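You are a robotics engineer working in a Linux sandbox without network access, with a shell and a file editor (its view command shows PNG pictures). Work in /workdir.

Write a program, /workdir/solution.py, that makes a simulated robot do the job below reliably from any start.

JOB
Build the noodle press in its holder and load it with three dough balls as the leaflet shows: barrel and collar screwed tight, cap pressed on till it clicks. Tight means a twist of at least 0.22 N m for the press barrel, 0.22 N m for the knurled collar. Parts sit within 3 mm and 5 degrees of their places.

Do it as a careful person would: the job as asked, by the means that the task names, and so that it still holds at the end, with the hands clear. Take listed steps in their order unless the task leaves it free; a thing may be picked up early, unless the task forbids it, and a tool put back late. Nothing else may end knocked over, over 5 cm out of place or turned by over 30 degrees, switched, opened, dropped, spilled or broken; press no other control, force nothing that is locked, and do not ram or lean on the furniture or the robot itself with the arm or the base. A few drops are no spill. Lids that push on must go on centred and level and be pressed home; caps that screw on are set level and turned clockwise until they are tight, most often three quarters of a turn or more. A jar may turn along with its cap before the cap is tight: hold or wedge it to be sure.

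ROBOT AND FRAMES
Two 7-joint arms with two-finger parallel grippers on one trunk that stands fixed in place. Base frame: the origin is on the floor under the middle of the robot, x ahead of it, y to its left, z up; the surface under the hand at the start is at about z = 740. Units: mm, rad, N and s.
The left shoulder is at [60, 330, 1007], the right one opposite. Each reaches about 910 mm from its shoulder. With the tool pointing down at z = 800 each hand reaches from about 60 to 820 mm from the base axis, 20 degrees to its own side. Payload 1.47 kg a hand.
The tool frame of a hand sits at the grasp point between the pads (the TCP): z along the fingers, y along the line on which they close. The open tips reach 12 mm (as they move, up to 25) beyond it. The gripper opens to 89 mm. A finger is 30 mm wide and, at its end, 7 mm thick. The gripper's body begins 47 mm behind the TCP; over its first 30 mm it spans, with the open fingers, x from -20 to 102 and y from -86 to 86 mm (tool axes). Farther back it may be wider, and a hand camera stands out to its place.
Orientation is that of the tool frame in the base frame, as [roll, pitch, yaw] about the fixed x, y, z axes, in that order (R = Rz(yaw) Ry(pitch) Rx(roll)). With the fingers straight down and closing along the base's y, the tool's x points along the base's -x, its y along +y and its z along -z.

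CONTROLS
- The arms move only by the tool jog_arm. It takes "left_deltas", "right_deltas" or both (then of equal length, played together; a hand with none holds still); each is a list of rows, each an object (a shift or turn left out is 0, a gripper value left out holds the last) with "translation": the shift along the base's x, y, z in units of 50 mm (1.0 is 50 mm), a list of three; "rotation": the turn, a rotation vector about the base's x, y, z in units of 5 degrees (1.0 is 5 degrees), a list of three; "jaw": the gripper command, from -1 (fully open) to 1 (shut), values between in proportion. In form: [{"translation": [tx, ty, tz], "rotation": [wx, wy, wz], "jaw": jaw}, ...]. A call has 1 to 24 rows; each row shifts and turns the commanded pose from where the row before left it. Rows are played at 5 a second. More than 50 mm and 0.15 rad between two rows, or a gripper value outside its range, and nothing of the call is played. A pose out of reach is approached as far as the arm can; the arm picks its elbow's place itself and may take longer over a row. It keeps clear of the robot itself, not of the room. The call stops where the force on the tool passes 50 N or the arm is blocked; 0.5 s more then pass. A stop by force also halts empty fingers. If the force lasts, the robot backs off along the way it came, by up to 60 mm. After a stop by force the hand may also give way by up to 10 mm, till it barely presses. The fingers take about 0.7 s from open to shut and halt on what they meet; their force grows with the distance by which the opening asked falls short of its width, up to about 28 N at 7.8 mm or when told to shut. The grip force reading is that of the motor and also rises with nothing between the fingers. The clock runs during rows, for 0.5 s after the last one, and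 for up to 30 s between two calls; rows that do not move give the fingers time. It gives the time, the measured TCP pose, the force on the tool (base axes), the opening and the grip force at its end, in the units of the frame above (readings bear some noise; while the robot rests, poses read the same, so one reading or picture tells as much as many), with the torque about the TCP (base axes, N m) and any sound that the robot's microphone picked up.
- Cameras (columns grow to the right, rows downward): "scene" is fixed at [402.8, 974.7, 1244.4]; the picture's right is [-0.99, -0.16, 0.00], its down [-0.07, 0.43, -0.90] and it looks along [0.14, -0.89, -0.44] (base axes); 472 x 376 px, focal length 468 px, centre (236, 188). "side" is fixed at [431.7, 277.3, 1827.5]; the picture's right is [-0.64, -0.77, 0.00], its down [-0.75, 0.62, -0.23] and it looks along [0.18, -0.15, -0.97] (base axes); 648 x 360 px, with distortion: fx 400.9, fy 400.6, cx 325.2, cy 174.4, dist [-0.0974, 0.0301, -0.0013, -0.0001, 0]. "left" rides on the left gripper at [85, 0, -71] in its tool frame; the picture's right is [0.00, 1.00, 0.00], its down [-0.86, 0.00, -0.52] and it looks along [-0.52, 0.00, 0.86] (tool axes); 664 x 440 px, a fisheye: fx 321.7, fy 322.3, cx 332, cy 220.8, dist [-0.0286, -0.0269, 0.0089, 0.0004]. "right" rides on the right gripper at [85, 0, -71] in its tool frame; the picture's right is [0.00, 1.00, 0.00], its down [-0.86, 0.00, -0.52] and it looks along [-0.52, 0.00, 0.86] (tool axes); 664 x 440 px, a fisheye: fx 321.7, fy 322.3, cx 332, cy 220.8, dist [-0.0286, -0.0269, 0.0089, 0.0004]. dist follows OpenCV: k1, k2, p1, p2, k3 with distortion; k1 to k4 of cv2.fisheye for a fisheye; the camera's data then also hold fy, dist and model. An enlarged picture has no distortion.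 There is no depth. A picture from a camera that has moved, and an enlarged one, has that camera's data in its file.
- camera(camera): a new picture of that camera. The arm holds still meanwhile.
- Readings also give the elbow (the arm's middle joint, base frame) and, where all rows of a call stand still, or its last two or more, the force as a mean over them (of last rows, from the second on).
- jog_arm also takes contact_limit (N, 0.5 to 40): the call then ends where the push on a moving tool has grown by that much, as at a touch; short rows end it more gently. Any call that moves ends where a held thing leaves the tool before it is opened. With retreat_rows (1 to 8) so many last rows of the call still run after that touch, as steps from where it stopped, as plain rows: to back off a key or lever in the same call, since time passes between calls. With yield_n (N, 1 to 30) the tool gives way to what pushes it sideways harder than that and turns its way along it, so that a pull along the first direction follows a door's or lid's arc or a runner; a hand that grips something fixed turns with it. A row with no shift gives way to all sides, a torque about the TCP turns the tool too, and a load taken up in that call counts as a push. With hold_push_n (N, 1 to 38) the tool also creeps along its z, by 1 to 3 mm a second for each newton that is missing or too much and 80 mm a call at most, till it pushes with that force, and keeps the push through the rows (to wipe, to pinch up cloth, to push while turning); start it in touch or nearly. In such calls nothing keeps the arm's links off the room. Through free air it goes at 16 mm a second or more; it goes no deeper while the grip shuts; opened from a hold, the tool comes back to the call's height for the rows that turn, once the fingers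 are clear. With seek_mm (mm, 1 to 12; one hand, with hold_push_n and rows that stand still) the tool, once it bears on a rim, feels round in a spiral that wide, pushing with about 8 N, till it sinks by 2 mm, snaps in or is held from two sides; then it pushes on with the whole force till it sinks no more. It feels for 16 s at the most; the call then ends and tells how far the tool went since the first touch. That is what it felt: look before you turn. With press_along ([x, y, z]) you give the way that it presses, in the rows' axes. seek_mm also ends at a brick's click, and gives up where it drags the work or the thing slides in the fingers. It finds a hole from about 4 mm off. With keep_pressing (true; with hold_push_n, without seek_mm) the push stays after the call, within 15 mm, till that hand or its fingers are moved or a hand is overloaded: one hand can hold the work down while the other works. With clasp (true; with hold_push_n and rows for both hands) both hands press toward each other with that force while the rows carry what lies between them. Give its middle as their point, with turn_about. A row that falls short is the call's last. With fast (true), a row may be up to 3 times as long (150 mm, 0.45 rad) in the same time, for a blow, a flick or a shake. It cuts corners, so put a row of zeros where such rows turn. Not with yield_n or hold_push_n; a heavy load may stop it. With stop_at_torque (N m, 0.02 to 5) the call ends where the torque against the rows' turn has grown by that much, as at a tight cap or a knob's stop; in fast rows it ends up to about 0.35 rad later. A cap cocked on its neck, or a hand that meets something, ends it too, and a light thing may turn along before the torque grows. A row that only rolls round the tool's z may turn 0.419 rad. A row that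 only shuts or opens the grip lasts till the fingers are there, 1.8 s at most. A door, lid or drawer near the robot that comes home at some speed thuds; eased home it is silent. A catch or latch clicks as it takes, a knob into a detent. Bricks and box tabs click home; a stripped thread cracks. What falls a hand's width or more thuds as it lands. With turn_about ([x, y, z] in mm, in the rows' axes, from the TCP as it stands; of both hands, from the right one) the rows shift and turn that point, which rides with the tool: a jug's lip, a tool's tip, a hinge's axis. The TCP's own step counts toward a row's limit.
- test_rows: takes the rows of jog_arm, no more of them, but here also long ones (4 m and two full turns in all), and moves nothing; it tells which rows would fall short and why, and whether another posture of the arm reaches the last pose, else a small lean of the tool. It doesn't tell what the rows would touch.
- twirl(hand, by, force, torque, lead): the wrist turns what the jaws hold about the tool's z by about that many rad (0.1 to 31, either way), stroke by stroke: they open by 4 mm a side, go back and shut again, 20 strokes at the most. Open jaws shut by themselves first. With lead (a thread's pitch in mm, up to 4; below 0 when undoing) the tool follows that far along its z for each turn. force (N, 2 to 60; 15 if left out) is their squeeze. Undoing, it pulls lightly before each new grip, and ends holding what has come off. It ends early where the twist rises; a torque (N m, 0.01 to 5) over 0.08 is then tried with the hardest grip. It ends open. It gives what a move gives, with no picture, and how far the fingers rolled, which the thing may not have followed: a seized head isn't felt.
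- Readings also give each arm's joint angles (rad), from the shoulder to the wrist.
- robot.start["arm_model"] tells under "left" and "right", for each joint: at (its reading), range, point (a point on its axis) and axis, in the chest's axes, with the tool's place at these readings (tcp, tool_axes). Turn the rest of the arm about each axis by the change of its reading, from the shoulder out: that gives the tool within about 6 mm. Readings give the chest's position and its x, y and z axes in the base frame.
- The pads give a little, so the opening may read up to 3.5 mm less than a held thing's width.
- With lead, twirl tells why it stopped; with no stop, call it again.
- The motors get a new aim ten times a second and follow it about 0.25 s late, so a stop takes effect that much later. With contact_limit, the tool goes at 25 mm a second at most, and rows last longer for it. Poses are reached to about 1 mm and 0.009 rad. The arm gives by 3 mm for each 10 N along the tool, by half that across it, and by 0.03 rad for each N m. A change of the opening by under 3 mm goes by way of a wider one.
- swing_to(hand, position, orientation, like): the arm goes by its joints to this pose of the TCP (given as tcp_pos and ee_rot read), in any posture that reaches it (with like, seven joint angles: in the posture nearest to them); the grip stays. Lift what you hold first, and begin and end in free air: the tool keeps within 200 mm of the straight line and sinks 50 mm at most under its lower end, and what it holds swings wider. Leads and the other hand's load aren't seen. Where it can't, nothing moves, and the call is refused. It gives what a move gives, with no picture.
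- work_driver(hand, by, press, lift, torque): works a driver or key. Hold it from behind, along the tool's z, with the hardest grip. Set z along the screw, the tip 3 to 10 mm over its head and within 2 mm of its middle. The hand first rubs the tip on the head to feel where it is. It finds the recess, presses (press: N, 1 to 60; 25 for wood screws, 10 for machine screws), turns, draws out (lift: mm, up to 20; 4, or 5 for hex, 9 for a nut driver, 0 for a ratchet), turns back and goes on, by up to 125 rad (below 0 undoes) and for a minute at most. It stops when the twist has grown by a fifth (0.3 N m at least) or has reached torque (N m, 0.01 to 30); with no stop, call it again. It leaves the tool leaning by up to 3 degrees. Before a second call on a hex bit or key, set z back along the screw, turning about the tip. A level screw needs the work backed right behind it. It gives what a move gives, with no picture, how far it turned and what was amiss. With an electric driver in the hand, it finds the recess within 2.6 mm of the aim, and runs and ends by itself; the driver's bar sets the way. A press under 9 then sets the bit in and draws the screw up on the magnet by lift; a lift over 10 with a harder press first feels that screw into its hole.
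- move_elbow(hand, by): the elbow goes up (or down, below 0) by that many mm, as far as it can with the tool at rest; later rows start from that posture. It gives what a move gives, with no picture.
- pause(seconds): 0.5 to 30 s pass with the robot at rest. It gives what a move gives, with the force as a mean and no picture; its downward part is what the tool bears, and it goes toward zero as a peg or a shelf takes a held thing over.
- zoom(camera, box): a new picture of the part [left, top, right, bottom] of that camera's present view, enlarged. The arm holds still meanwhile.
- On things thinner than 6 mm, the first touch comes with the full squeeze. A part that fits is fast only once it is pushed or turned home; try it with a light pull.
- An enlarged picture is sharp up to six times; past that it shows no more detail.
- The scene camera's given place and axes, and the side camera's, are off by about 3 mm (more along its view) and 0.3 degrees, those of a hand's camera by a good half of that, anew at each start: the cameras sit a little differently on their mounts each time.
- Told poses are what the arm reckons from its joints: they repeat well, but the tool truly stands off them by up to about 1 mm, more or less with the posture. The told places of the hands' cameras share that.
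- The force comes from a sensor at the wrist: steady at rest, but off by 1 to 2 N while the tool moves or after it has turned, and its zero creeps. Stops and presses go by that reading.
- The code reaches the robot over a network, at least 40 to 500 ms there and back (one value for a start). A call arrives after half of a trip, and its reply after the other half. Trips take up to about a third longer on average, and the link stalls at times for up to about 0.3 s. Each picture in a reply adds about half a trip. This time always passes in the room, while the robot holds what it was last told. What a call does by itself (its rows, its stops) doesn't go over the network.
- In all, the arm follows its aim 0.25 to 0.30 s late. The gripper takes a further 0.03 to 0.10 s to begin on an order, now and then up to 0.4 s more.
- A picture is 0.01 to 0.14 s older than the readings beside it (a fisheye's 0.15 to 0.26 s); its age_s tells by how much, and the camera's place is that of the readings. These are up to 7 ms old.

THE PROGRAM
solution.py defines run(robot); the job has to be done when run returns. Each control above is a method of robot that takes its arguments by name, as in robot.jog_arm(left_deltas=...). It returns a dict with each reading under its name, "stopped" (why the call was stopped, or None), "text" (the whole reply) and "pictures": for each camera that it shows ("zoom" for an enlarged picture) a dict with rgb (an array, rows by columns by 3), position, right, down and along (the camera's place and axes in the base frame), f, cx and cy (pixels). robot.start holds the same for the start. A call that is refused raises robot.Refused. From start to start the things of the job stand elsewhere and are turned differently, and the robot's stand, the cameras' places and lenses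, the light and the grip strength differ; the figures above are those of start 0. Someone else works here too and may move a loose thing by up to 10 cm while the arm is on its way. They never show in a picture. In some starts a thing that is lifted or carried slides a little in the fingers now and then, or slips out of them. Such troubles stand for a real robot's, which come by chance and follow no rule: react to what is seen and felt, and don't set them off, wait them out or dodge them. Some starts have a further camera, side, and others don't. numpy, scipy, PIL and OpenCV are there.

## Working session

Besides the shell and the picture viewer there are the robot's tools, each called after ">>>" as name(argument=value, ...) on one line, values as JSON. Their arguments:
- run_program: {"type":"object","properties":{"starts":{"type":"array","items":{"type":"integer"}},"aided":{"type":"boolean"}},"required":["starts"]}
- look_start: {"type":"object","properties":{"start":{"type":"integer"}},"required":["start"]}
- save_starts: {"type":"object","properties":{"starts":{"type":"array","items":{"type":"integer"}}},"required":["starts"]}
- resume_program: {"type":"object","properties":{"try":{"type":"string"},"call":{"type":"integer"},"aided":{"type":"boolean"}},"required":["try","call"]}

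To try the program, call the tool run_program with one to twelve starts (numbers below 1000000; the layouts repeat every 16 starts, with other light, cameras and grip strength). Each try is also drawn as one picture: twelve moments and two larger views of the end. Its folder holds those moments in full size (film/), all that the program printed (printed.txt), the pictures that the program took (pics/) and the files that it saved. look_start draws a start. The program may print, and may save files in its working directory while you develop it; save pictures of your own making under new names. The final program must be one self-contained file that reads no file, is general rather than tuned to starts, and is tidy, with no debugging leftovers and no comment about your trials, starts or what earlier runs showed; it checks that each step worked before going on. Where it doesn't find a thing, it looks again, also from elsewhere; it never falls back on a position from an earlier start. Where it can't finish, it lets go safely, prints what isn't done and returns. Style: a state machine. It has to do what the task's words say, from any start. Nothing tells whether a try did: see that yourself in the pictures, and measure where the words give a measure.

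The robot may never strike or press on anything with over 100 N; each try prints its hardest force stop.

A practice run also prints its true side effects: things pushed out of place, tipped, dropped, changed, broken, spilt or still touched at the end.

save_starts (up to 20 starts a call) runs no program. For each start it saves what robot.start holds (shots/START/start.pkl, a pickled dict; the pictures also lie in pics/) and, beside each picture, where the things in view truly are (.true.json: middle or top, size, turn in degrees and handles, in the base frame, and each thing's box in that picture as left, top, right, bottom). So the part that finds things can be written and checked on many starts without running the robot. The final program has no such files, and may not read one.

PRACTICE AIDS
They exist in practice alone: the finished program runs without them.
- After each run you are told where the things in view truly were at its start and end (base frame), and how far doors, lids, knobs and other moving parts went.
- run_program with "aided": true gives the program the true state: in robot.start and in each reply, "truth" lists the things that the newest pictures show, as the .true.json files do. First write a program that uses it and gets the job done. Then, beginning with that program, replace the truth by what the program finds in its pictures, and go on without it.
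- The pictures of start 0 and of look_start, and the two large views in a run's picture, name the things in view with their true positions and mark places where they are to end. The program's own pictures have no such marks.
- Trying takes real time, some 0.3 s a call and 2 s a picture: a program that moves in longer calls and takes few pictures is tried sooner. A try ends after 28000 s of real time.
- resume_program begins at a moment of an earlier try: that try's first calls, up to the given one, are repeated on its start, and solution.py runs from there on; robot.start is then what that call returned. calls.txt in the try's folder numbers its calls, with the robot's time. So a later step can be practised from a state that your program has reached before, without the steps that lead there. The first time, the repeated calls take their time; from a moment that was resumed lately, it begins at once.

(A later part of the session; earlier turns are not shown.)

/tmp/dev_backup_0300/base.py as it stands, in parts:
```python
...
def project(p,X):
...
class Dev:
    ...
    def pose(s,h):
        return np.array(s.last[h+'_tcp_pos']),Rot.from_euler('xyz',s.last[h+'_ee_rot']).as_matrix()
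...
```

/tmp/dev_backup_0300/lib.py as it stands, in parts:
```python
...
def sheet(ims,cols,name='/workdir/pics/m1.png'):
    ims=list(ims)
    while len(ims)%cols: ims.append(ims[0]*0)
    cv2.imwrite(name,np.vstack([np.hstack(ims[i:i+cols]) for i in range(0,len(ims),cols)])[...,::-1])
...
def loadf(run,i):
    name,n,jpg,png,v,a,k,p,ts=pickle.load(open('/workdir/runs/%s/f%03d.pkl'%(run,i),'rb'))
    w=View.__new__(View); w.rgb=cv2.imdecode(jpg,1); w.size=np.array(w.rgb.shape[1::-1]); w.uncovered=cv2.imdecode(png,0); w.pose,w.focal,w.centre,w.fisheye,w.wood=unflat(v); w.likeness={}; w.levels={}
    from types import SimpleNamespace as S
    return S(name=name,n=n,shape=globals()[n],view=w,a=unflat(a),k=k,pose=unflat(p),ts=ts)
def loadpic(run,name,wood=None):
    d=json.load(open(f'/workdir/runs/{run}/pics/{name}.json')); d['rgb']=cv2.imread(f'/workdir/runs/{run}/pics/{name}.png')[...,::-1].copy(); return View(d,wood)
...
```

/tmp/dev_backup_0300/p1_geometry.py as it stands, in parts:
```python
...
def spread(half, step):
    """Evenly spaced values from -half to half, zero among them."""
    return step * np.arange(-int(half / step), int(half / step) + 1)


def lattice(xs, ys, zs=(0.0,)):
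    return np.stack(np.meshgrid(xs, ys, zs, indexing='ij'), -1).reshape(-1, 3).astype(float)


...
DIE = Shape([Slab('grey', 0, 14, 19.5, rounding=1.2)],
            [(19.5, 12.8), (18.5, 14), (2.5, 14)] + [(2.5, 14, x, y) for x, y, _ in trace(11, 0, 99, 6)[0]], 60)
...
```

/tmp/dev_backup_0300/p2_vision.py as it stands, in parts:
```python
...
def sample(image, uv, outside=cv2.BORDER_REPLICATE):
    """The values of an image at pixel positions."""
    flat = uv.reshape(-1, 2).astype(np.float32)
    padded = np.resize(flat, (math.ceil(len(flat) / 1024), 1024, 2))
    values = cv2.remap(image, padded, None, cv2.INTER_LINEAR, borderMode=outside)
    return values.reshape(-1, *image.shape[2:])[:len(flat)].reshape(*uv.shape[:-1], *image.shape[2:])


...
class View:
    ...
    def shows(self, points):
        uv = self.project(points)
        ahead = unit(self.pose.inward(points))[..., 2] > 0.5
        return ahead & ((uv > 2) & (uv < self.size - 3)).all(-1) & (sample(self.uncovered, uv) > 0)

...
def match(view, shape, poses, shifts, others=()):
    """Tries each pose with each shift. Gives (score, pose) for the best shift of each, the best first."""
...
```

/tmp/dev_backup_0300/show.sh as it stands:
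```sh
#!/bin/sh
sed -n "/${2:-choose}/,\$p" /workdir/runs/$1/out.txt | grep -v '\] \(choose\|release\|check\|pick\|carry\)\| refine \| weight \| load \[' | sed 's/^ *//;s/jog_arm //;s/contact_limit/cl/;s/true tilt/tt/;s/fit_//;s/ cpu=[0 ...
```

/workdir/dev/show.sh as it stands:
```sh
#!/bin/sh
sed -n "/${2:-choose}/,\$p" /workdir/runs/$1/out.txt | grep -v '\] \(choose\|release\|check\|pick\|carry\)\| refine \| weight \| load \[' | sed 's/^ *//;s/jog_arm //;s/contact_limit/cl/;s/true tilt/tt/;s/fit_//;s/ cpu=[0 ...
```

View /workdir/pics/m1.png

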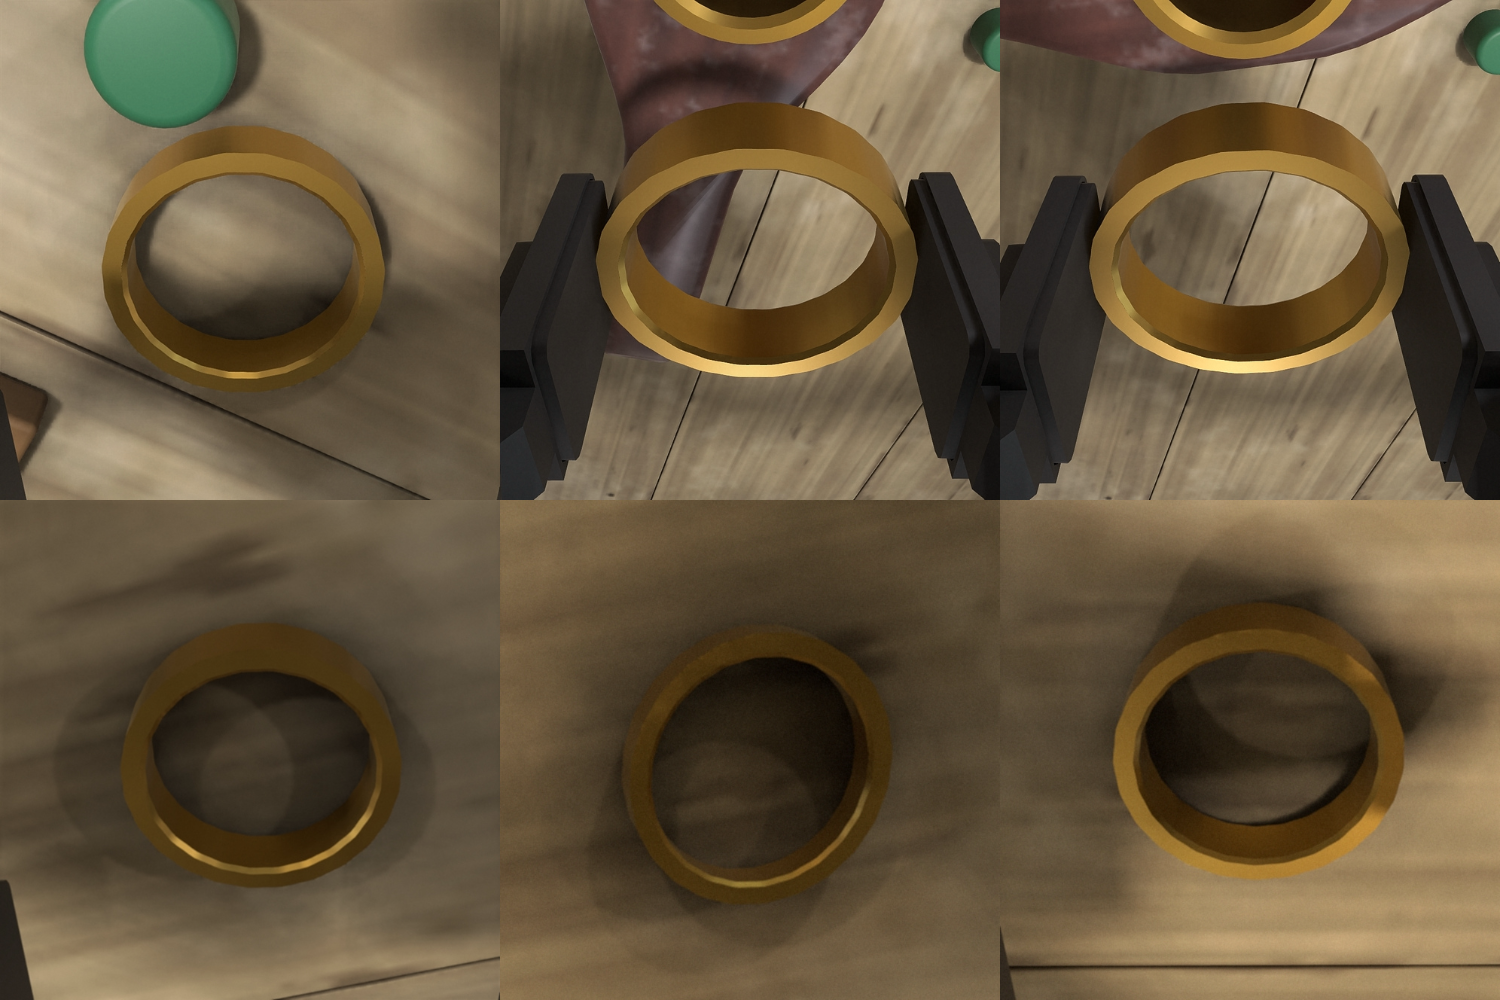

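```bash
cd /workdir/dev; ./show.sh 033_start24 "DROPPED die ring" 160 | head -42; echo ...; grep -n "BALL" ../runs/033_start24/out.txt | head -24 | cut -c1-150; grep DROPPED ../runs/033_start2[456]/out.txt | cut -c20-100
```

```text
DROPPED die ring row 8 [597.5 197.9 829.7]
TROUBLE dropped on purpose
[70 t=136] recover die ring
[72 t=142] search die ring
#26 loose RING [498.6 205.4 757.5] tilt 180.0 yaw 155.0 e 0.83 c 0.98 
[74 t=142] approach die ring
#27 loose RING [496.2 204.3 757.5] tilt 180.0 yaw 155.0 e 0.73 c 1.00 
plan right cost 8.4 grasp 1.6 lean 150 twist 54 open 72 aside
[87 t=178] set_aside die ring
#29 freely RING [329.7 321.5 796.8] tilt 90.0 yaw 15.4 e 0.85 c 1.00 err [-0.3 0.5 -1.2] tt 90 yaw 15.0
91 {'cl': 3} [335.9, 297.6, 778.0] F [0.3, -0.2, -2.7] w 56.0 touch
#30 loose RING [343.4 322.7 769.3] tilt 90.0 yaw 8.6 e 0.42 c 1.00 err [ 0.4 -1.3 1.3] tt 90 yaw 8.0
TROUBLE it is not where it was put down
[95 t=198] recover die ring
[97 t=203] search die ring
#31 loose RING [338.4 319.3 768.0] tilt 90.0 yaw 76.2 e 0.19 c 0.97 err [-4.6 -4.7 0.0] tt 90 yaw 8.0
#32 loose RING [345.1 325.2 757.5] tilt 180.0 yaw -139.7 e 0.18 c 0.86 err [ 2.1 1.2 -10.5] tt 90 yaw 8.0
#33 loose RING [342.9 337.4 757.5] tilt 0.0 yaw 2.9 e 0.16 c 0.98 err [ -0.1 13.4 -10.5] tt 90 yaw 8.0
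#34 loose RING [ 784.3 -613.3 759.1] tilt 171.1 yaw -141.1 e 0.35 c 0.44 err [ 441.3 -937.3 -8.9] tt 90 yaw 8.0
#35 loose RING [ 780.9 -604.9 757.5] tilt 0.0 yaw 37.1 e 0.39 c 0.34 err [ 437.9 -928.9 -10.5] tt 90 yaw 8.0
#36 loose RING [ 782.2 -687.5 757.5] tilt 0.0 yaw 22.6 e 0.41 c 0.35 err [ 439.2 -1011.5 -10.5] tt 90 yaw 8.0
#37 loose RING [ 780.3 -690.2 757.5] tilt 0.0 yaw -1.1 e 0.42 c 0.31 err [ 437.3 -1014.2 -10.5] tt 90 yaw 8.0
#38 loose RING [ 780.1 -609.1 768.0] tilt 90.0 yaw -135.9 e 0.25 c 0.38 err [ 437.1 -933.1 -0.0] tt 90 yaw 8.0
#39 loose RING [429.3 166.5 757.5] tilt 0.0 yaw -6.4 e 0.27 c 0.57 err [ 86.3 -157.5 -10.5] tt 90 yaw 8.0
#40 loose RING [659.6 310.2 757.5] tilt 0.0 yaw 13.5 e 0.20 c 0.52 err [316.6 -13.8 -10.5] tt 90 yaw 8.0
#41 loose RING [428.7 180.6 757.5] tilt 180.0 yaw -123.2 e 0.24 c 0.44 err [ 85.7 -143.4 -10.5] tt 90 yaw 8.0
#42 loose RING [424.1 169.9 757.5] tilt 0.0 yaw 36.0 e 0.26 c 0.64 err [ 81.1 -154.1 -10.5] tt 90 yaw 8.0
#43 loose RING [430.3 198.8 757.5] tilt 0.0 yaw -0.4 e 0.32 c 0.52 err [ 87.3 -125.2 -10.5] tt 90 yaw 8.0
#44 loose RING [343.4 324.4 768.0] tilt 90.0 yaw -84.5 e 0.81 c 0.99 err [ 0.4 0.4 -0.0] tt 90 yaw 8.0
[121 t=248] approach die ring
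#45 loose RING [343.3 325.1 768.0] tilt 90.0 yaw -74.1 e 0.87 c 0.80 err [ 0.3 1.1 -0.0] tt 90 yaw 8.0
plan left cost 1.9 grasp 1.6 lean 30 twist 66 open 64 
#47 freely RING [682.5 209.4 803.8] tilt 22.1 yaw 24.8 e 0.87 c 0.68 err [-0.5 0.4 0.8] tt 22 yaw -35.0
137 {} [626.1, 192.0, 880.5] F [-0.3, -1.4, 2.5] w 0.0 stopped in row 15 (left hand): the held thing left the tool
TROUBLE the left arm stopped on its way: stopped in row 15 (left hand): the held thing left the tool
[137 t=289] recover die ring
[139 t=294] inspect die ring
#48 freely RING [651.3 164.5 773.7] tilt 0.8 yaw 89.9 e 0.23 c 0.02 err [ -70.7 -118.5 5.7] tt 90 yaw 50.0
TROUBLE it is not seen in its place
[142 t=298] recover die ring
[144 t=304] search die ring
#49 loose RING [722.7 283.8 768.0] tilt 90.0 yaw -38.1 e 0.79 c 0.94 err [0.7 0.8 0.0] tt 90 yaw 50.0
...
24:     #19 fit_loose BALL [680.7 -53.0 753.8] tilt 0.0 yaw -0.0 e 0.93 c 0.96 err [ 1.7  0.0 -0.2] true tilt 0 yaw 143.0
25:     #20 fit_loose BALL [729.9  16.4 753.9] tilt 0.0 yaw 0.0 e 0.67 c 1.00 err [50.9 69.4 -0.1] true tilt 0 yaw 143.0
26:     #21 fit_loose BALL [730.4  16.0 753.9] tilt 0.0 yaw 0.0 e 0.67 c 1.00 err [51.4 69.0 -0.1] true tilt 0 yaw 143.0
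28:     #23 fit_loose BALL [411.8  99.1 753.8] tilt 0.0 yaw 0.0 e 0.96 c 0.97 err [-1.2  1.1 -0.2] true tilt 0 yaw -177.0
29:     #24 fit_loose BALL [527.0 147.3 753.8] tilt 0.0 yaw -0.0 e 0.90 c 0.99 err [-1.0  1.3 -0.2] true tilt 0 yaw -103.0
396:     #152 fit_loose BALL [678.7 -52.0 753.8] tilt 0.0 yaw 0.0 e 0.83 c 1.00 err [-0.3  1.0 -0.2] true tilt 0 yaw 143.0
407:     #153 fit_loose BALL [666.3  -9.6 753.8] tilt 0.0 yaw 0.0 e 0.86 c 0.74 err [ 0.3  1.4 -0.2] true tilt 41 yaw 148.0
410:     #154 fit_loose BALL [666.2  -9.6 753.8] tilt 0.0 yaw -0.0 e 0.90 c 0.92 err [ 0.2  1.4 -0.2] true tilt 41 yaw 148.0
415:     #155 refine BALL [631.0 122.7 938.8] tilt 0.3 yaw 29.6 e 0.91 c 0.47 err [ 0.0  0.7 -1.2] true tilt 37 yaw 177.0
416:     #156 fit_freely BALL [631.0 122.7 938.7] tilt 0.3 yaw 29.6 e 0.91 c 0.47 err [ 0.0  0.7 -1.3] true tilt 37 yaw 177.0
424:     #159 refine BALL [642.0 173.3 808.8] tilt 0.0 yaw 89.8 e 0.84 c 0.00 err [-1.0  1.3 -1.2] true tilt 40 yaw 164.0
428:     #160 fit_loose BALL [423.2 106.7 753.8] tilt 0.0 yaw 0.0 e 0.10 c 0.00 err [-219.8  -65.3  -56.2] true tilt 40 yaw 164.0
431:     #161 fit_loose BALL [534.8  42.3 753.9] tilt 0.0 yaw -0.0 e 0.46 c 1.00 err [-108.2 -129.7  -56.1] true tilt 40 yaw 164.0
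432:     #162 fit_loose BALL [ 782.2 -246.4  753.8] tilt 0.0 yaw -0.0 e 0.30 c 0.94 err [ 139.2 -418.4  -56.2] true tilt 40 yaw 164.0
433:     #163 fit_loose BALL [ 783.1 -245.5  753.9] tilt 0.0 yaw 0.0 e 0.33 c 0.98 err [ 140.1 -417.5  -56.1] true tilt 40 yaw 164.0
434:     #164 fit_loose BALL [ 770.9 -348.0  753.9] tilt 0.0 yaw 0.0 e 0.35 c 0.97 err [ 127.9 -520.0  -56.1] true tilt 40 yaw 164.0
435:     #165 fit_loose BALL [ 793.9 -361.4  753.9] tilt 0.0 yaw 0.0 e 0.44 c 0.91 err [ 150.9 -533.4  -56.1] true tilt 40 yaw 164.0
436:     #166 fit_loose BALL [ 802.3 -255.8  753.8] tilt 0.0 yaw -0.0 e 0.48 c 0.95 err [ 159.3 -427.8  -56.2] true tilt 40 yaw 164.0
437:     #167 fit_loose BALL [ 876.4 -422.4  753.9] tilt 0.0 yaw -0.0 e 0.34 c 0.88 err [ 233.4 -594.4  -56.1] true tilt 40 yaw 164.0
438:     #168 fit_loose BALL [ 781.7 -357.5  767.8] tilt 0.0 yaw 0.0 e 0.47 c 0.93 err [ 138.7 -529.5  -42.2] true tilt 40 yaw 164.0
439:     #169 fit_loose BALL [ 776.4 -355.1  753.9] tilt 0.0 yaw -0.0 e 0.30 c 0.99 err [ 133.4 -527.1  -56.1] true tilt 40 yaw 164.0
440:     #170 fit_loose BALL [ 805.0 -429.2  753.9] tilt 0.0 yaw -0.0 e 0.44 c 0.98 err [ 162.0 -601.2  -56.1] true tilt 40 yaw 164.0
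441:     #171 fit_loose BALL [ 806.9 -430.1  753.9] tilt 0.0 yaw -0.0 e 0.45 c 0.97 err [ 163.9 -602.1  -56.1] true tilt 40 yaw 164.0
442:     #172 fit_loose BALL [ 800.0 -433.2  753.9] tilt 0.0 yaw -0.0 e 0.70 c 0.97 err [ 157.0 -605.2  -56.1] true tilt 40 yaw 164.0
/out.txt:  DROPPED die ring row 8 [597.5 197.9 829.7]
/out.txt:  DROPPED die row 6 [554.9 272.8 826.3]
/out.txt:  DROPPED seal row 8 [451.1 334.7 813.8]
/out.txt:  DROPPED barrel row 2 [664.2 330.5 870.0]
/out.txt:  DROPPED yoke row 11 [561.8 236.7 933.7]
/out.txt:  DROPPED collar row 7 [499.6 198.9 911.1]
/out.txt:  DROPPED dough ball 1 row 8 [661.3   9.0 950.0]
/out.txt:  DROPPED die ring row 9 [667.4 168.4 847.7]
/out.txt:  DROPPED die row 9 [532.8 310.6 824.0]
/out.txt:  DROPPED seal row 8 [576.2 322.3 847.3]
/out.txt:  DROPPED barrel row 2 [670.8 285.4 871.3]
/out.txt:  DROPPED yoke row 12 [615.2 211.1 927.0]
/out.txt:  DROPPED collar row 10 [538.6  73.8 977.7]
/out.txt:  DROPPED dough ball 1 row 5 [591.1 160.0 902.6]
/out.txt:  DROPPED dough ball 2 row 2 [564.8  83.4 855.4]
/out.txt:  DROPPED dough ball 3 row 8 [553.9 -50.1 943.4]
/out.txt:  DROPPED peg row 10 [545.9 144.6 950.6]
/out.txt:  DROPPED bar row 10 [604.4 138.2 991.0]
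/out.txt:  DROPPED cap row 3 [ 453.2 -193.8  873.3]
/out.txt:  DROPPED die ring row 7 [528.4  54.0 864.4]
/out.txt:  DROPPED die row 20 [580.3  72.8 864.7]
/out.txt:  DROPPED seal row 9 [601.6 176.6 932.1]
/out.txt:  DROPPED barrel row 2 [631.2 139.0 908.9]
/out.txt:  DROPPED yoke row 4 [528.9 268.5 857.0]
/out.txt:  DROPPED collar row 19 [581.0 -33.4 978.4]
/out.txt:  DROPPED dough ball 1 row 6 [ 407.6 -136.1  873.9]
/out.txt:  DROPPED dough ball 2 row 29 [609.0 -44.7 956.6]
/out.txt:  DROPPED dough ball 3 row 14 [467.1  39.5 917.4]
/out.txt:  DROPPED peg row 8 [541.7 -63.9 967.1]
```

```bash
cd /workdir/dev; ls ../runs/033_start26/pics | grep -v 'zoom\|json' | tail -22 | tr '\n' ' '; python3 - <<'E'
from lib import *
fs=sorted(f for f in glob.glob('/workdir/runs/033_start26/pics/*right.json'))[-6:]
ims=[]
for f in fs:
    v=loadpic('033_start26',os.path.basename(f)[:-5]); print(f[-14:],v.pose.p,v.project(np.array([132.,-268,758])))
    im=v.rgb.copy()
    for x in (100,200):
        for u in v.project(lattice([x],spread(700,50),[740])): cv2.circle(im,tuple(u.astype(int).tolist()),2,(0,255,255),-1)
    ims.append(im)
sheet(ims[-4:],2)
E
```

```text
839_right.png 841_right.png 843_right.png 847_left.png 849_left.png 851_left.png 853_left.png 855_left.png 860_right.png 862_right.png 864_right.png 869_right.png 871_right.png 873_right.png 877_left.png 879_left.png 881_left.png 883_left.png 885_left.png 888_right.png 890_right.png 892_right.png 869_right.json [ 604.3  104.5 1108.9] [120.9  311.12]
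871_right.json [ 474.2 -175.  1109.7] [ 239.42 -159.38]
873_right.json [ 336.5 -254.4 1131.5] [287.94 -93.27]
888_right.json [ 400.5  -26.7 1130.7] [ 220.81 -144.41]
890_right.json [ 571.3 -334.5 1090.5] [ 238.38 -200.86]
892_right.json [ 249.7 -129.9 1110.8] [251.73 -71.8 ]
```

View /workdir/pics/m1.png

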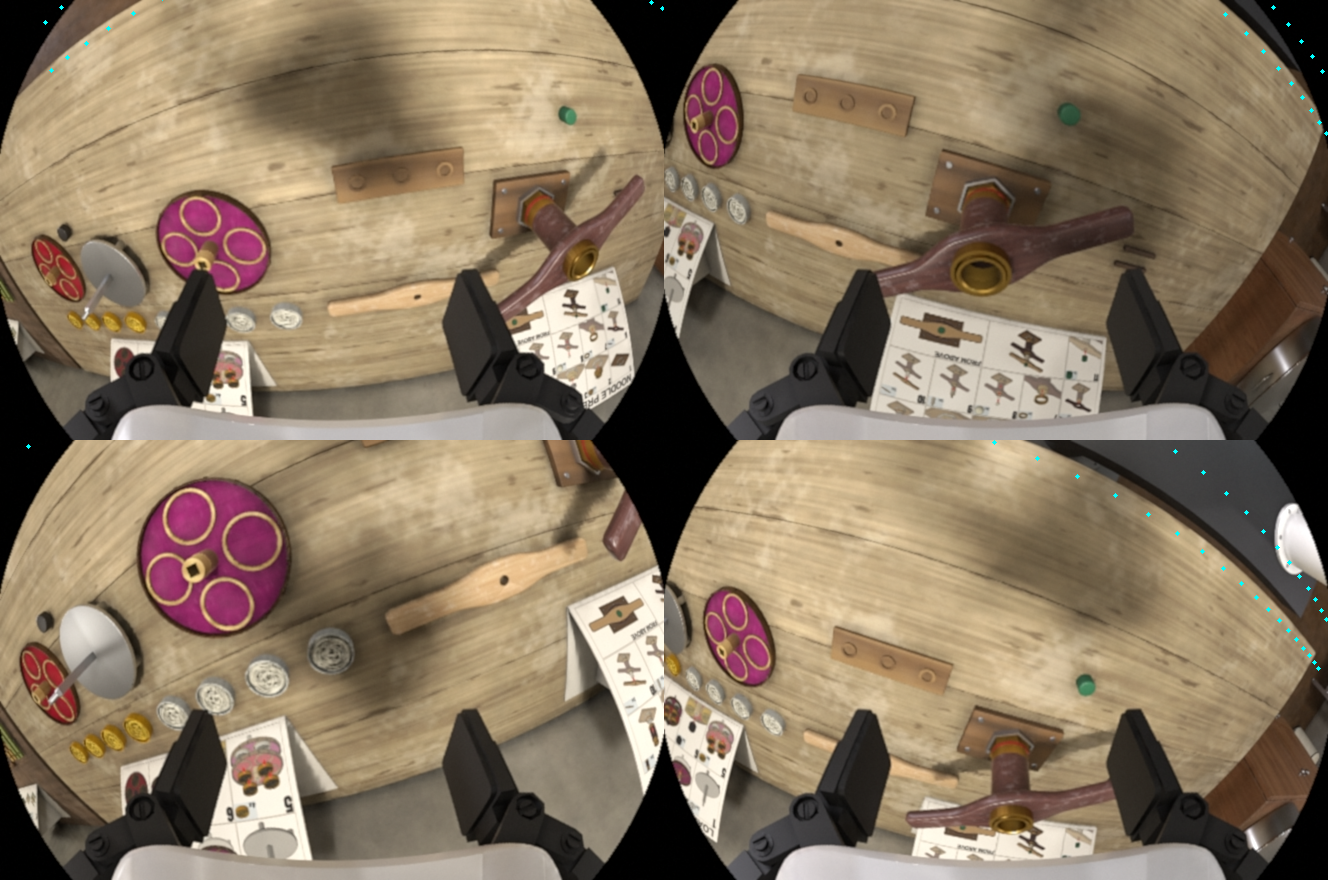

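```bash
cd /workdir/dev; python3 - <<'E'
from lib import *
fs=sorted((f for f in glob.glob('/workdir/runs/033_start24/pics/*t.json')),key=lambda f:int(os.path.basename(f).split('_')[0]))
ims=[]
P=lattice(np.arange(700,160,-1.8),np.arange(400,-140,-1.8),[754]).reshape(300,300,3)
for f in fs[10:40]:
    n=os.path.basename(f)[:-5]; v=loadpic('033_start24',n)
    if not v.shows(np.array([[413,98,754.],[528,146,754]])).all(): continue
    im=np.ascontiguousarray(sample(v.rgb,v.project(P),cv2.BORDER_CONSTANT)); d=json.load(open(f))
    cv2.putText(im,n+' '+str(d.get('time_s','')),(3,13),0,0.5,(255,255,0),1); ims.append(im)
sheet(ims[:12],4)
E
grep "DROPPED\|TROUBLE\|accept" ../runs/033_start24/out.txt | head -24 | cut -c1-70 | tr '\n' ';'
```

```text
  DROPPED die ring row 8 [597.5 197.9 829.7];  TROUBLE dropped on purpose;  TROUBLE it is not where it was put down;  TROUBLE the left arm stopped on its way: stopped in row 15 (left han;  TROUBLE it is not seen in its place;  TROUBLE it is not where it was put down;[245 t=520 cpu=132] accept die ring;  TROUBLE the left arm stopped as it drew back: stopped in row 6 (left;  DROPPED die row 6 [554.9 272.8 826.3];  TROUBLE dropped on purpose;[293 t=603 cpu=138] accept die;  DROPPED seal row 8 [451.1 334.7 813.8];  TROUBLE dropped on purpose;[331 t=674 cpu=144] accept seal;  DROPPED barrel row 2 [664.2 330.5 870.0];  TROUBLE dropped on purpose;[375 t=848 cpu=150] accept barrel;  DROPPED yoke row 11 [561.8 236.7 933.7];  TROUBLE dropped on purpose;  TROUBLE it has slid in the fingers;[484 t=1072 cpu=185] accept yoke;  DROPPED collar row 7 [499.6 198.9 911.1];  TROUBLE dropped on purpose;[525 t=1238 cpu=192] accept collar;
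```

View /workdir/pics/m1.png

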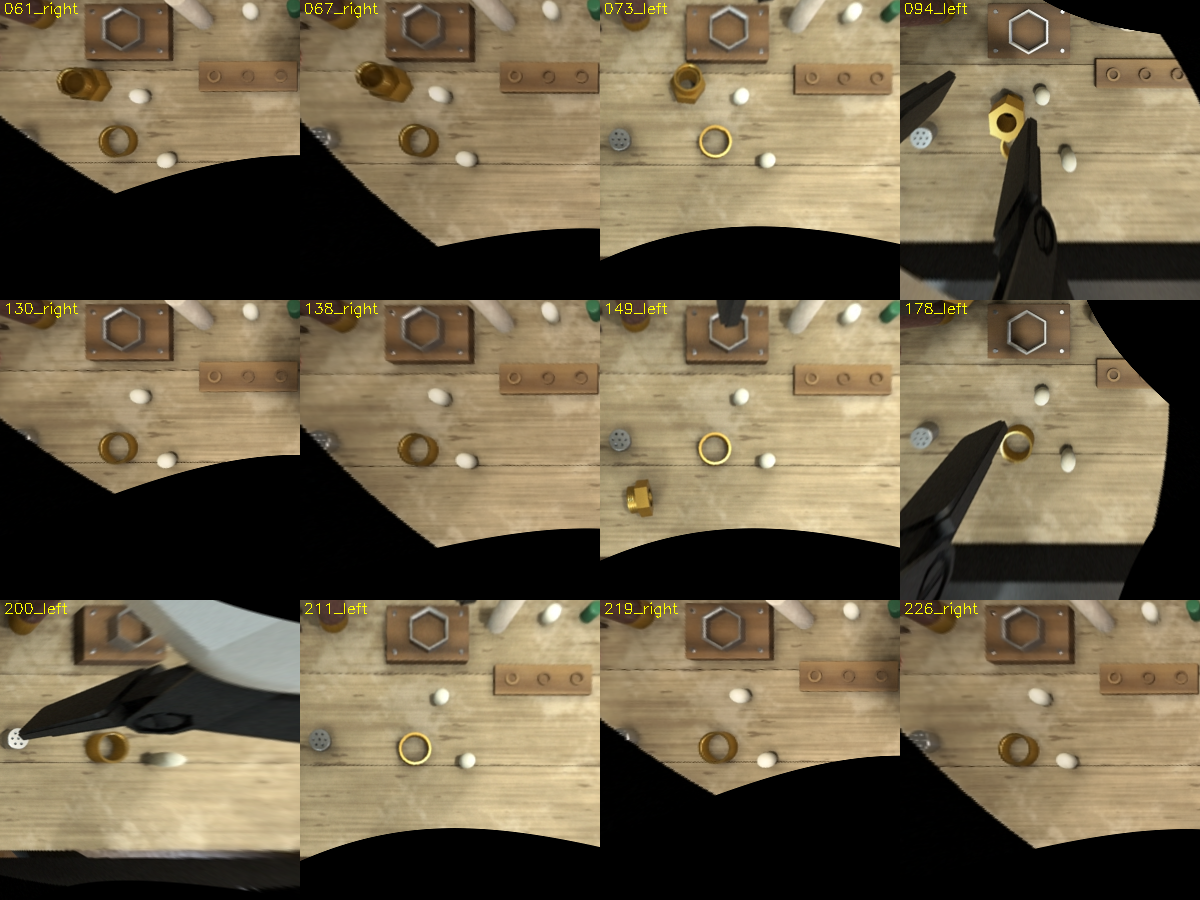

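```bash
cd /workdir/dev; python3 - <<'E'
from lib import *
fs=sorted((f for f in glob.glob('/workdir/runs/033_start24/pics/*t.json')),key=lambda f:int(os.path.basename(f).split('_')[0]))
ims=[]
P=lattice(np.arange(700,160,-2.4),np.arange(400,-140,-2.4),[754]).reshape(225,225,3)
for f in fs:
    n=os.path.basename(f)[:-5]
    if int(n.split('_')[0])<400: continue
    v=loadpic('033_start24',n)
    if not v.shows(np.array([[413,98,754.],[528,146,754]])).any(): continue
    im=np.ascontiguousarray(sample(v.rgb,v.project(P),cv2.BORDER_CONSTANT))
    cv2.putText(im,n,(3,13),0,0.5,(255,255,0),1); ims.append(im)
sheet(ims[:5],5)
E
./show.sh 033_start24 "DROPPED yoke" 160 | head -44 | grep -v 'e 0.[0-3]'
```

```text
DROPPED yoke row 11 [561.8 236.7 933.7]
TROUBLE dropped on purpose
[423 t=955] recover yoke
[423 t=955] search yoke
#124 loose YOKE [564.1 256.4 753.3] tilt 10.2 yaw 92.7 e 0.76 c 0.87 err [ 0.1 2.4 -2.7] tt 12 yaw -87.0
[425 t=955] approach yoke
#125 loose YOKE [563.1 254.3 756.0] tilt 12.1 yaw 92.8 e 0.89 c 0.97 err [-0.9 0.3 0.0] tt 12 yaw -87.0
plan left cost 5.0 grasp 2.1 lean 15 twist 100 open 47 aside
[435 t=980] set_aside yoke
438 {'cl': 3} [410.3, 533.5, 768.9] F [0.5, 0.0, 0.3] w 31.2 touch
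#126 loose YOKE [410.5 440.3 749.0] tilt 0.0 yaw 90.1 e 0.90 c 1.00 err [ 0.5 0.3 -0.0] tt 0 yaw -90.0
[442 t=995] approach yoke
#127 loose YOKE [410.4 441.8 749.0] tilt 0.0 yaw 90.0 e 0.80 c 0.95 err [ 0.4 1.8 -0.0] tt 0 yaw -90.0
plan left cost 0.2 grasp 0.0 lean 0 twist 72 open 88 
#129 freely YOKE [573.9 215.0 930.9] tilt 0.9 yaw 94.6 e 0.80 c 0.89 err [-0.1 1.0 -0.1] tt 1 yaw -85.0
#131 freely YOKE [578.4 220.7 935.1] tilt 0.3 yaw 89.9 e 0.77 c 0.92 err [-0.6 1.7 0.1] tt 0 yaw -90.0
#132 level BARREL [644.9 169.9 842.5] tilt 0.0 yaw 89.8 e 0.82 c 0.81 err [-0.1 -0.1 0.5] tt 0 yaw -120.0
[458 t=1024] insert yoke
464 {'cl': 4} [645.2, 170.4, 916.1] F [-0.6, 1.3, 0.1] w 71.5 touch
#134 freely YOKE [644.8 170.1 901.7] tilt 7.6 yaw 90.6 e 0.88 c 0.92 err [-0.2 1.1 -0.3] tt 7 yaw -89.0
TROUBLE it has slid in the fingers
[465 t=1038] recover yoke
#136 freely YOKE [578.6 221.6 935.4] tilt 1.1 yaw 93.4 e 0.82 c 0.97 err [-0.4 1.6 0.4] tt 1 yaw -86.0
#138 freely YOKE [582.6 225.7 934.4] tilt 0.1 yaw 89.8 e 0.80 c 0.97 err [-0.4 1.7 0.4] tt 1 yaw -90.0
#139 level BARREL [645.2 170.3 842.5] tilt 0.0 yaw 89.8 e 0.80 c 0.76 err [0.2 0.3 0.5] tt 0 yaw -120.0
[471 t=1047] insert yoke
477 {'cl': 4} [645.6, 170.4, 928.9] F [-0.2, 0.4, 0.2] w 70.8 touch
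#141 freely YOKE [645.4 169.0 913.9] tilt 2.4 yaw 90.5 e 0.85 c 0.97 err [ 0.4 1.0 -0.1] tt 2 yaw -89.0
479 {'hold_push_n': 6, 'seek_mm': 3} [645.2, 172.0, 894.6] F [-0.7, 0.8, 0.4] w 70.8 the left: [-0.3, 1.8, -34.1] stopped in row 3 (left hand): sank
480 {'cl': 4} [645.2, 172.0, 894.6] F [-0.2, -0.1, 0.8] w 70.8 touch
#142 freely YOKE [645.3 170.5 878.0] tilt 0.9 yaw 90.8 e 0.86 c 0.95 err [ 0.3 0.5 -2.0] tt 0 yaw -89.0
[484 t=1072] accept yoke
[484 t=1072] approach collar
#143 loose COLLAR [435.0 193.0 747.0] tilt 0.0 yaw -0.0 e 0.94 c 1.00 err [0.0 1.0 0.0] tt 0 yaw -64.0
plan left cost 0.6 grasp 0.0 lean 0 twist 140 open 74 
[487 t=1079] approach collar
#144 loose COLLAR [435.4 192.8 747.0] tilt 0.0 yaw 0.0 e 0.95 c 1.00 err [ 0.4 0.8 -0.0] tt 0 yaw -64.0
plan left cost 0.6 grasp 0.0 lean 0 twist 125 open 74 
499 {} [499.2, 198.4, 911.0] F [-0.4, -0.3, 0.1] w 66.4 heard: thud
DROPPED collar row 7 [499.6 198.9 911.1]
TROUBLE dropped on purpose
[500 t=1101] recover collar
[500 t=1101] search collar
#145 loose COLLAR [463.7 196.5 747.0] tilt 0.0 yaw 0.0 e 0.93 c 1.00 err [ 0.7 0.5 -0.0] tt 0 yaw -58.0
```

View /workdir/pics/m1.png

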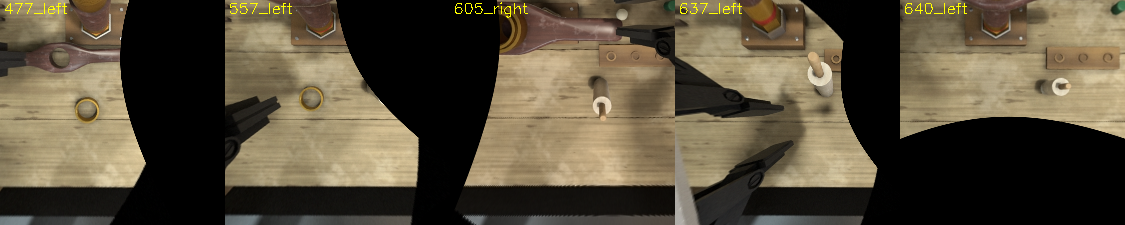

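```bash
cd /workdir/dev; grep "true tilt 1[678][0-9]" ../runs/0[23]*/out.txt | grep -v "BALL\|CAP\|COLLAR\|RING" | grep 'e 0.[6-9]' | cut -c9-150 | head; sed -n '/screw collar/,+2p' ../runs/032_start1[689]/out.txt | grep hold_push| cut -c1-120; sed -n '/screw barrel/,+5p' ../runs/032_start16/out.txt | cut -c1-220
```

```text
021_start6/out.txt:     #48 fit_loose DIE [538.5 181.7 747.0] tilt 0.0 yaw 0.0 e 0.94 c 0.72 err [ 0.5 -0.3 -0.0] true tilt 180 yaw 111.0
021_start6/out.txt:     #49 fit_loose DIE [538.3 182.4 747.0] tilt 0.0 yaw 0.0 e 0.94 c 0.75 err [0.3 0.4 0.0] true tilt 180 yaw 111.0
021_start6/out.txt:     #50 refine DIE [607.8 157.4 816.2] tilt 0.5 yaw 0.2 e 0.90 c 0.69 err [ 0.8 -0.6  1.2] true tilt 180 yaw 111.0
021_start6/out.txt:     #51 fit_freely DIE [607.8 157.4 816.1] tilt 0.5 yaw 0.2 e 0.90 c 0.69 err [ 0.8 -0.6  1.1] true tilt 180 yaw 111.0
021_start6/out.txt:     #53 fit_freely DIE [648.2 116.9 791.5] tilt 7.7 yaw 89.8 e 0.77 c 0.72 err [ 2.2 -2.1  2.5] true tilt 180 yaw 110.0
021_start6/out.txt:     #54 fit_loose DIE [648.1 117.7 792.5] tilt 6.5 yaw 0.6 e 0.84 c 0.86 err [ 2.1 -1.3  3.5] true tilt 180 yaw 110.0
021_start6/out.txt:     #55 fit_loose DIE [635.3 140.1 747.0] tilt 0.0 yaw 0.5 e 0.71 c 0.88 err [-10.7  21.1 -42.0] true tilt 180 yaw 110.0
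021_start6/out.txt:     #56 fit_loose DIE [642.2 125.1 763.5] tilt 12.6 yaw 0.9 e 0.76 c 0.88 err [ -3.8   6.1 -25.5] true tilt 180 yaw 110.0
021_start6/out.txt:     #74 fit_loose DIE [ 793.7 -404.3  754.2] tilt 3.0 yaw -0.0 e 0.63 c 0.69 err [ 147.7 -523.3  -34.8] true tilt 180 yaw 
021_start6/out.txt:     #75 fit_loose DIE [ 799.4 -399.1  768.7] tilt 16.6 yaw 0.1 e 0.69 c 0.28 err [ 153.4 -518.1  -20.3] true tilt 180 yaw 
     248 jog_arm {'hold_push_n': 8} [646.9, 119.2, 922.0] F [-3.0, 1.5, 7.3] w 57.7
     188 jog_arm {'hold_push_n': 8} [646.3, 119.4, 921.2] F [-3.5, 1.7, 8.4] w 58.1
     247 jog_arm {'hold_push_n': 8} [594.8, -128.9, 922.2] F [-2.7, 0.1, 7.3] w 57.2
[146 t=254 cpu=41] screw barrel
     147 jog_arm {'hold_push_n': 8} [645.0, 120.5, 877.2] F [-3.3, 1.4, 6.4] w 55.5
     148 twirl {'by': 6.283185307179586, 'force': 25, 'torque': 0.35, 'lead': 3.0} [645.1, 120.0, 873.1] F [0.0, -0.1, -0.1] w 69.6 fingers rolled: 6.283 strokes: 4
     149 twirl {'by': 6.283185307179586, 'force': 25, 'torque': 0.35, 'lead': 3.0} [644.8, 120.1, 870.2] F [0.1, -0.5, 0.1] w 69.6 fingers rolled: 6.283 strokes: 4
     150 twirl {'by': 6.283185307179586, 'force': 25, 'torque': 0.35, 'lead': 3.0} [644.2, 120.4, 868.6] F [0.2, -0.5, -0.4] w 69.6 fingers rolled: 6.283 strokes: 4
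     151 twirl {'by': 6.283185307179586, 'force': 25, 'torque': 0.35, 'lead': 3.0} [644.5, 120.4, 868.4] F [-0.1, -0.1, 0.1] w 69.2 fingers rolled: 0.192 strokes: 2 stopped: the twist at the wrist rose to the torque aske
```

```bash
cd /workdir/dev; python3 - <<'E'
from lib import *
import re
ims=[cv2.resize(cv2.imread(f'/workdir/runs/021_start6/f{i:03d}.jpg')[...,::-1],(330,330)) for i in ()]
try:
    ims=[cv2.resize(loadf('021_start6',i).view.rgb,(330,330)) for i in (49,50)]
except Exception as e: print(e)
for l in open('/workdir/runs/021_start6/out.txt'):
    m=re.match(r'\s*#(\d+) fit_(loose|freely) DIE.*true tilt 0',l)
    if m and int(m[1])>25: ims.append(cv2.resize(loadf('021_start6',int(m[1])).view.rgb,(330,330)))
for l in open('/workdir/runs/032_start16/out.txt'):
    m=re.match(r'\s*#(\d+) refine DIE',l)
    if m: ims.append(cv2.resize(loadf('032_start16',int(m[1])).view.rgb,(330,330)))
sheet(ims[:4],4)
E
```

```text
(no output)
```

View /workdir/pics/m1.png

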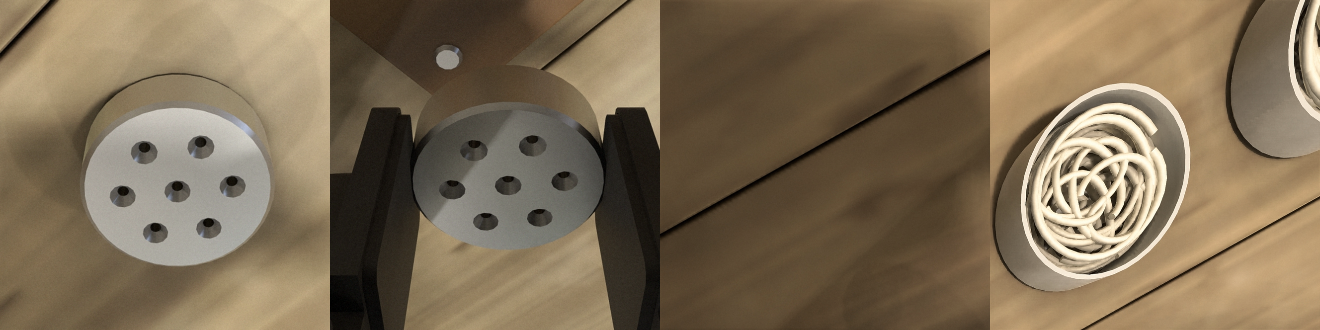

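```bash
cd /workdir/dev; python3 - <<'E'
from lib import *
import re
ims=[]
for r in ('032_start16','032_start18','032_start19','032_start20'):
  for l in open(f'/workdir/runs/{r}/out.txt'):
    m=re.match(r'\s*#(\d+) refine DIE',l)
    if m: ims.append(cv2.resize(loadf(r,int(m[1])).view.rgb,(330,330))); break
sheet(ims[:4],4)
E
grep -h -o '"name": "[a-z -]*", "centre": [^}]*"tilt": [1-9][0-9]*' ../shots/*/pics/000_scene.true.json | sed 's/"centre.*"tilt"//' | sort | uniq -c
```

```text
      2 "name": "rubber seal", : 11
      1 "name": "rubber seal", : 12
      2 "name": "rubber seal", : 14
```

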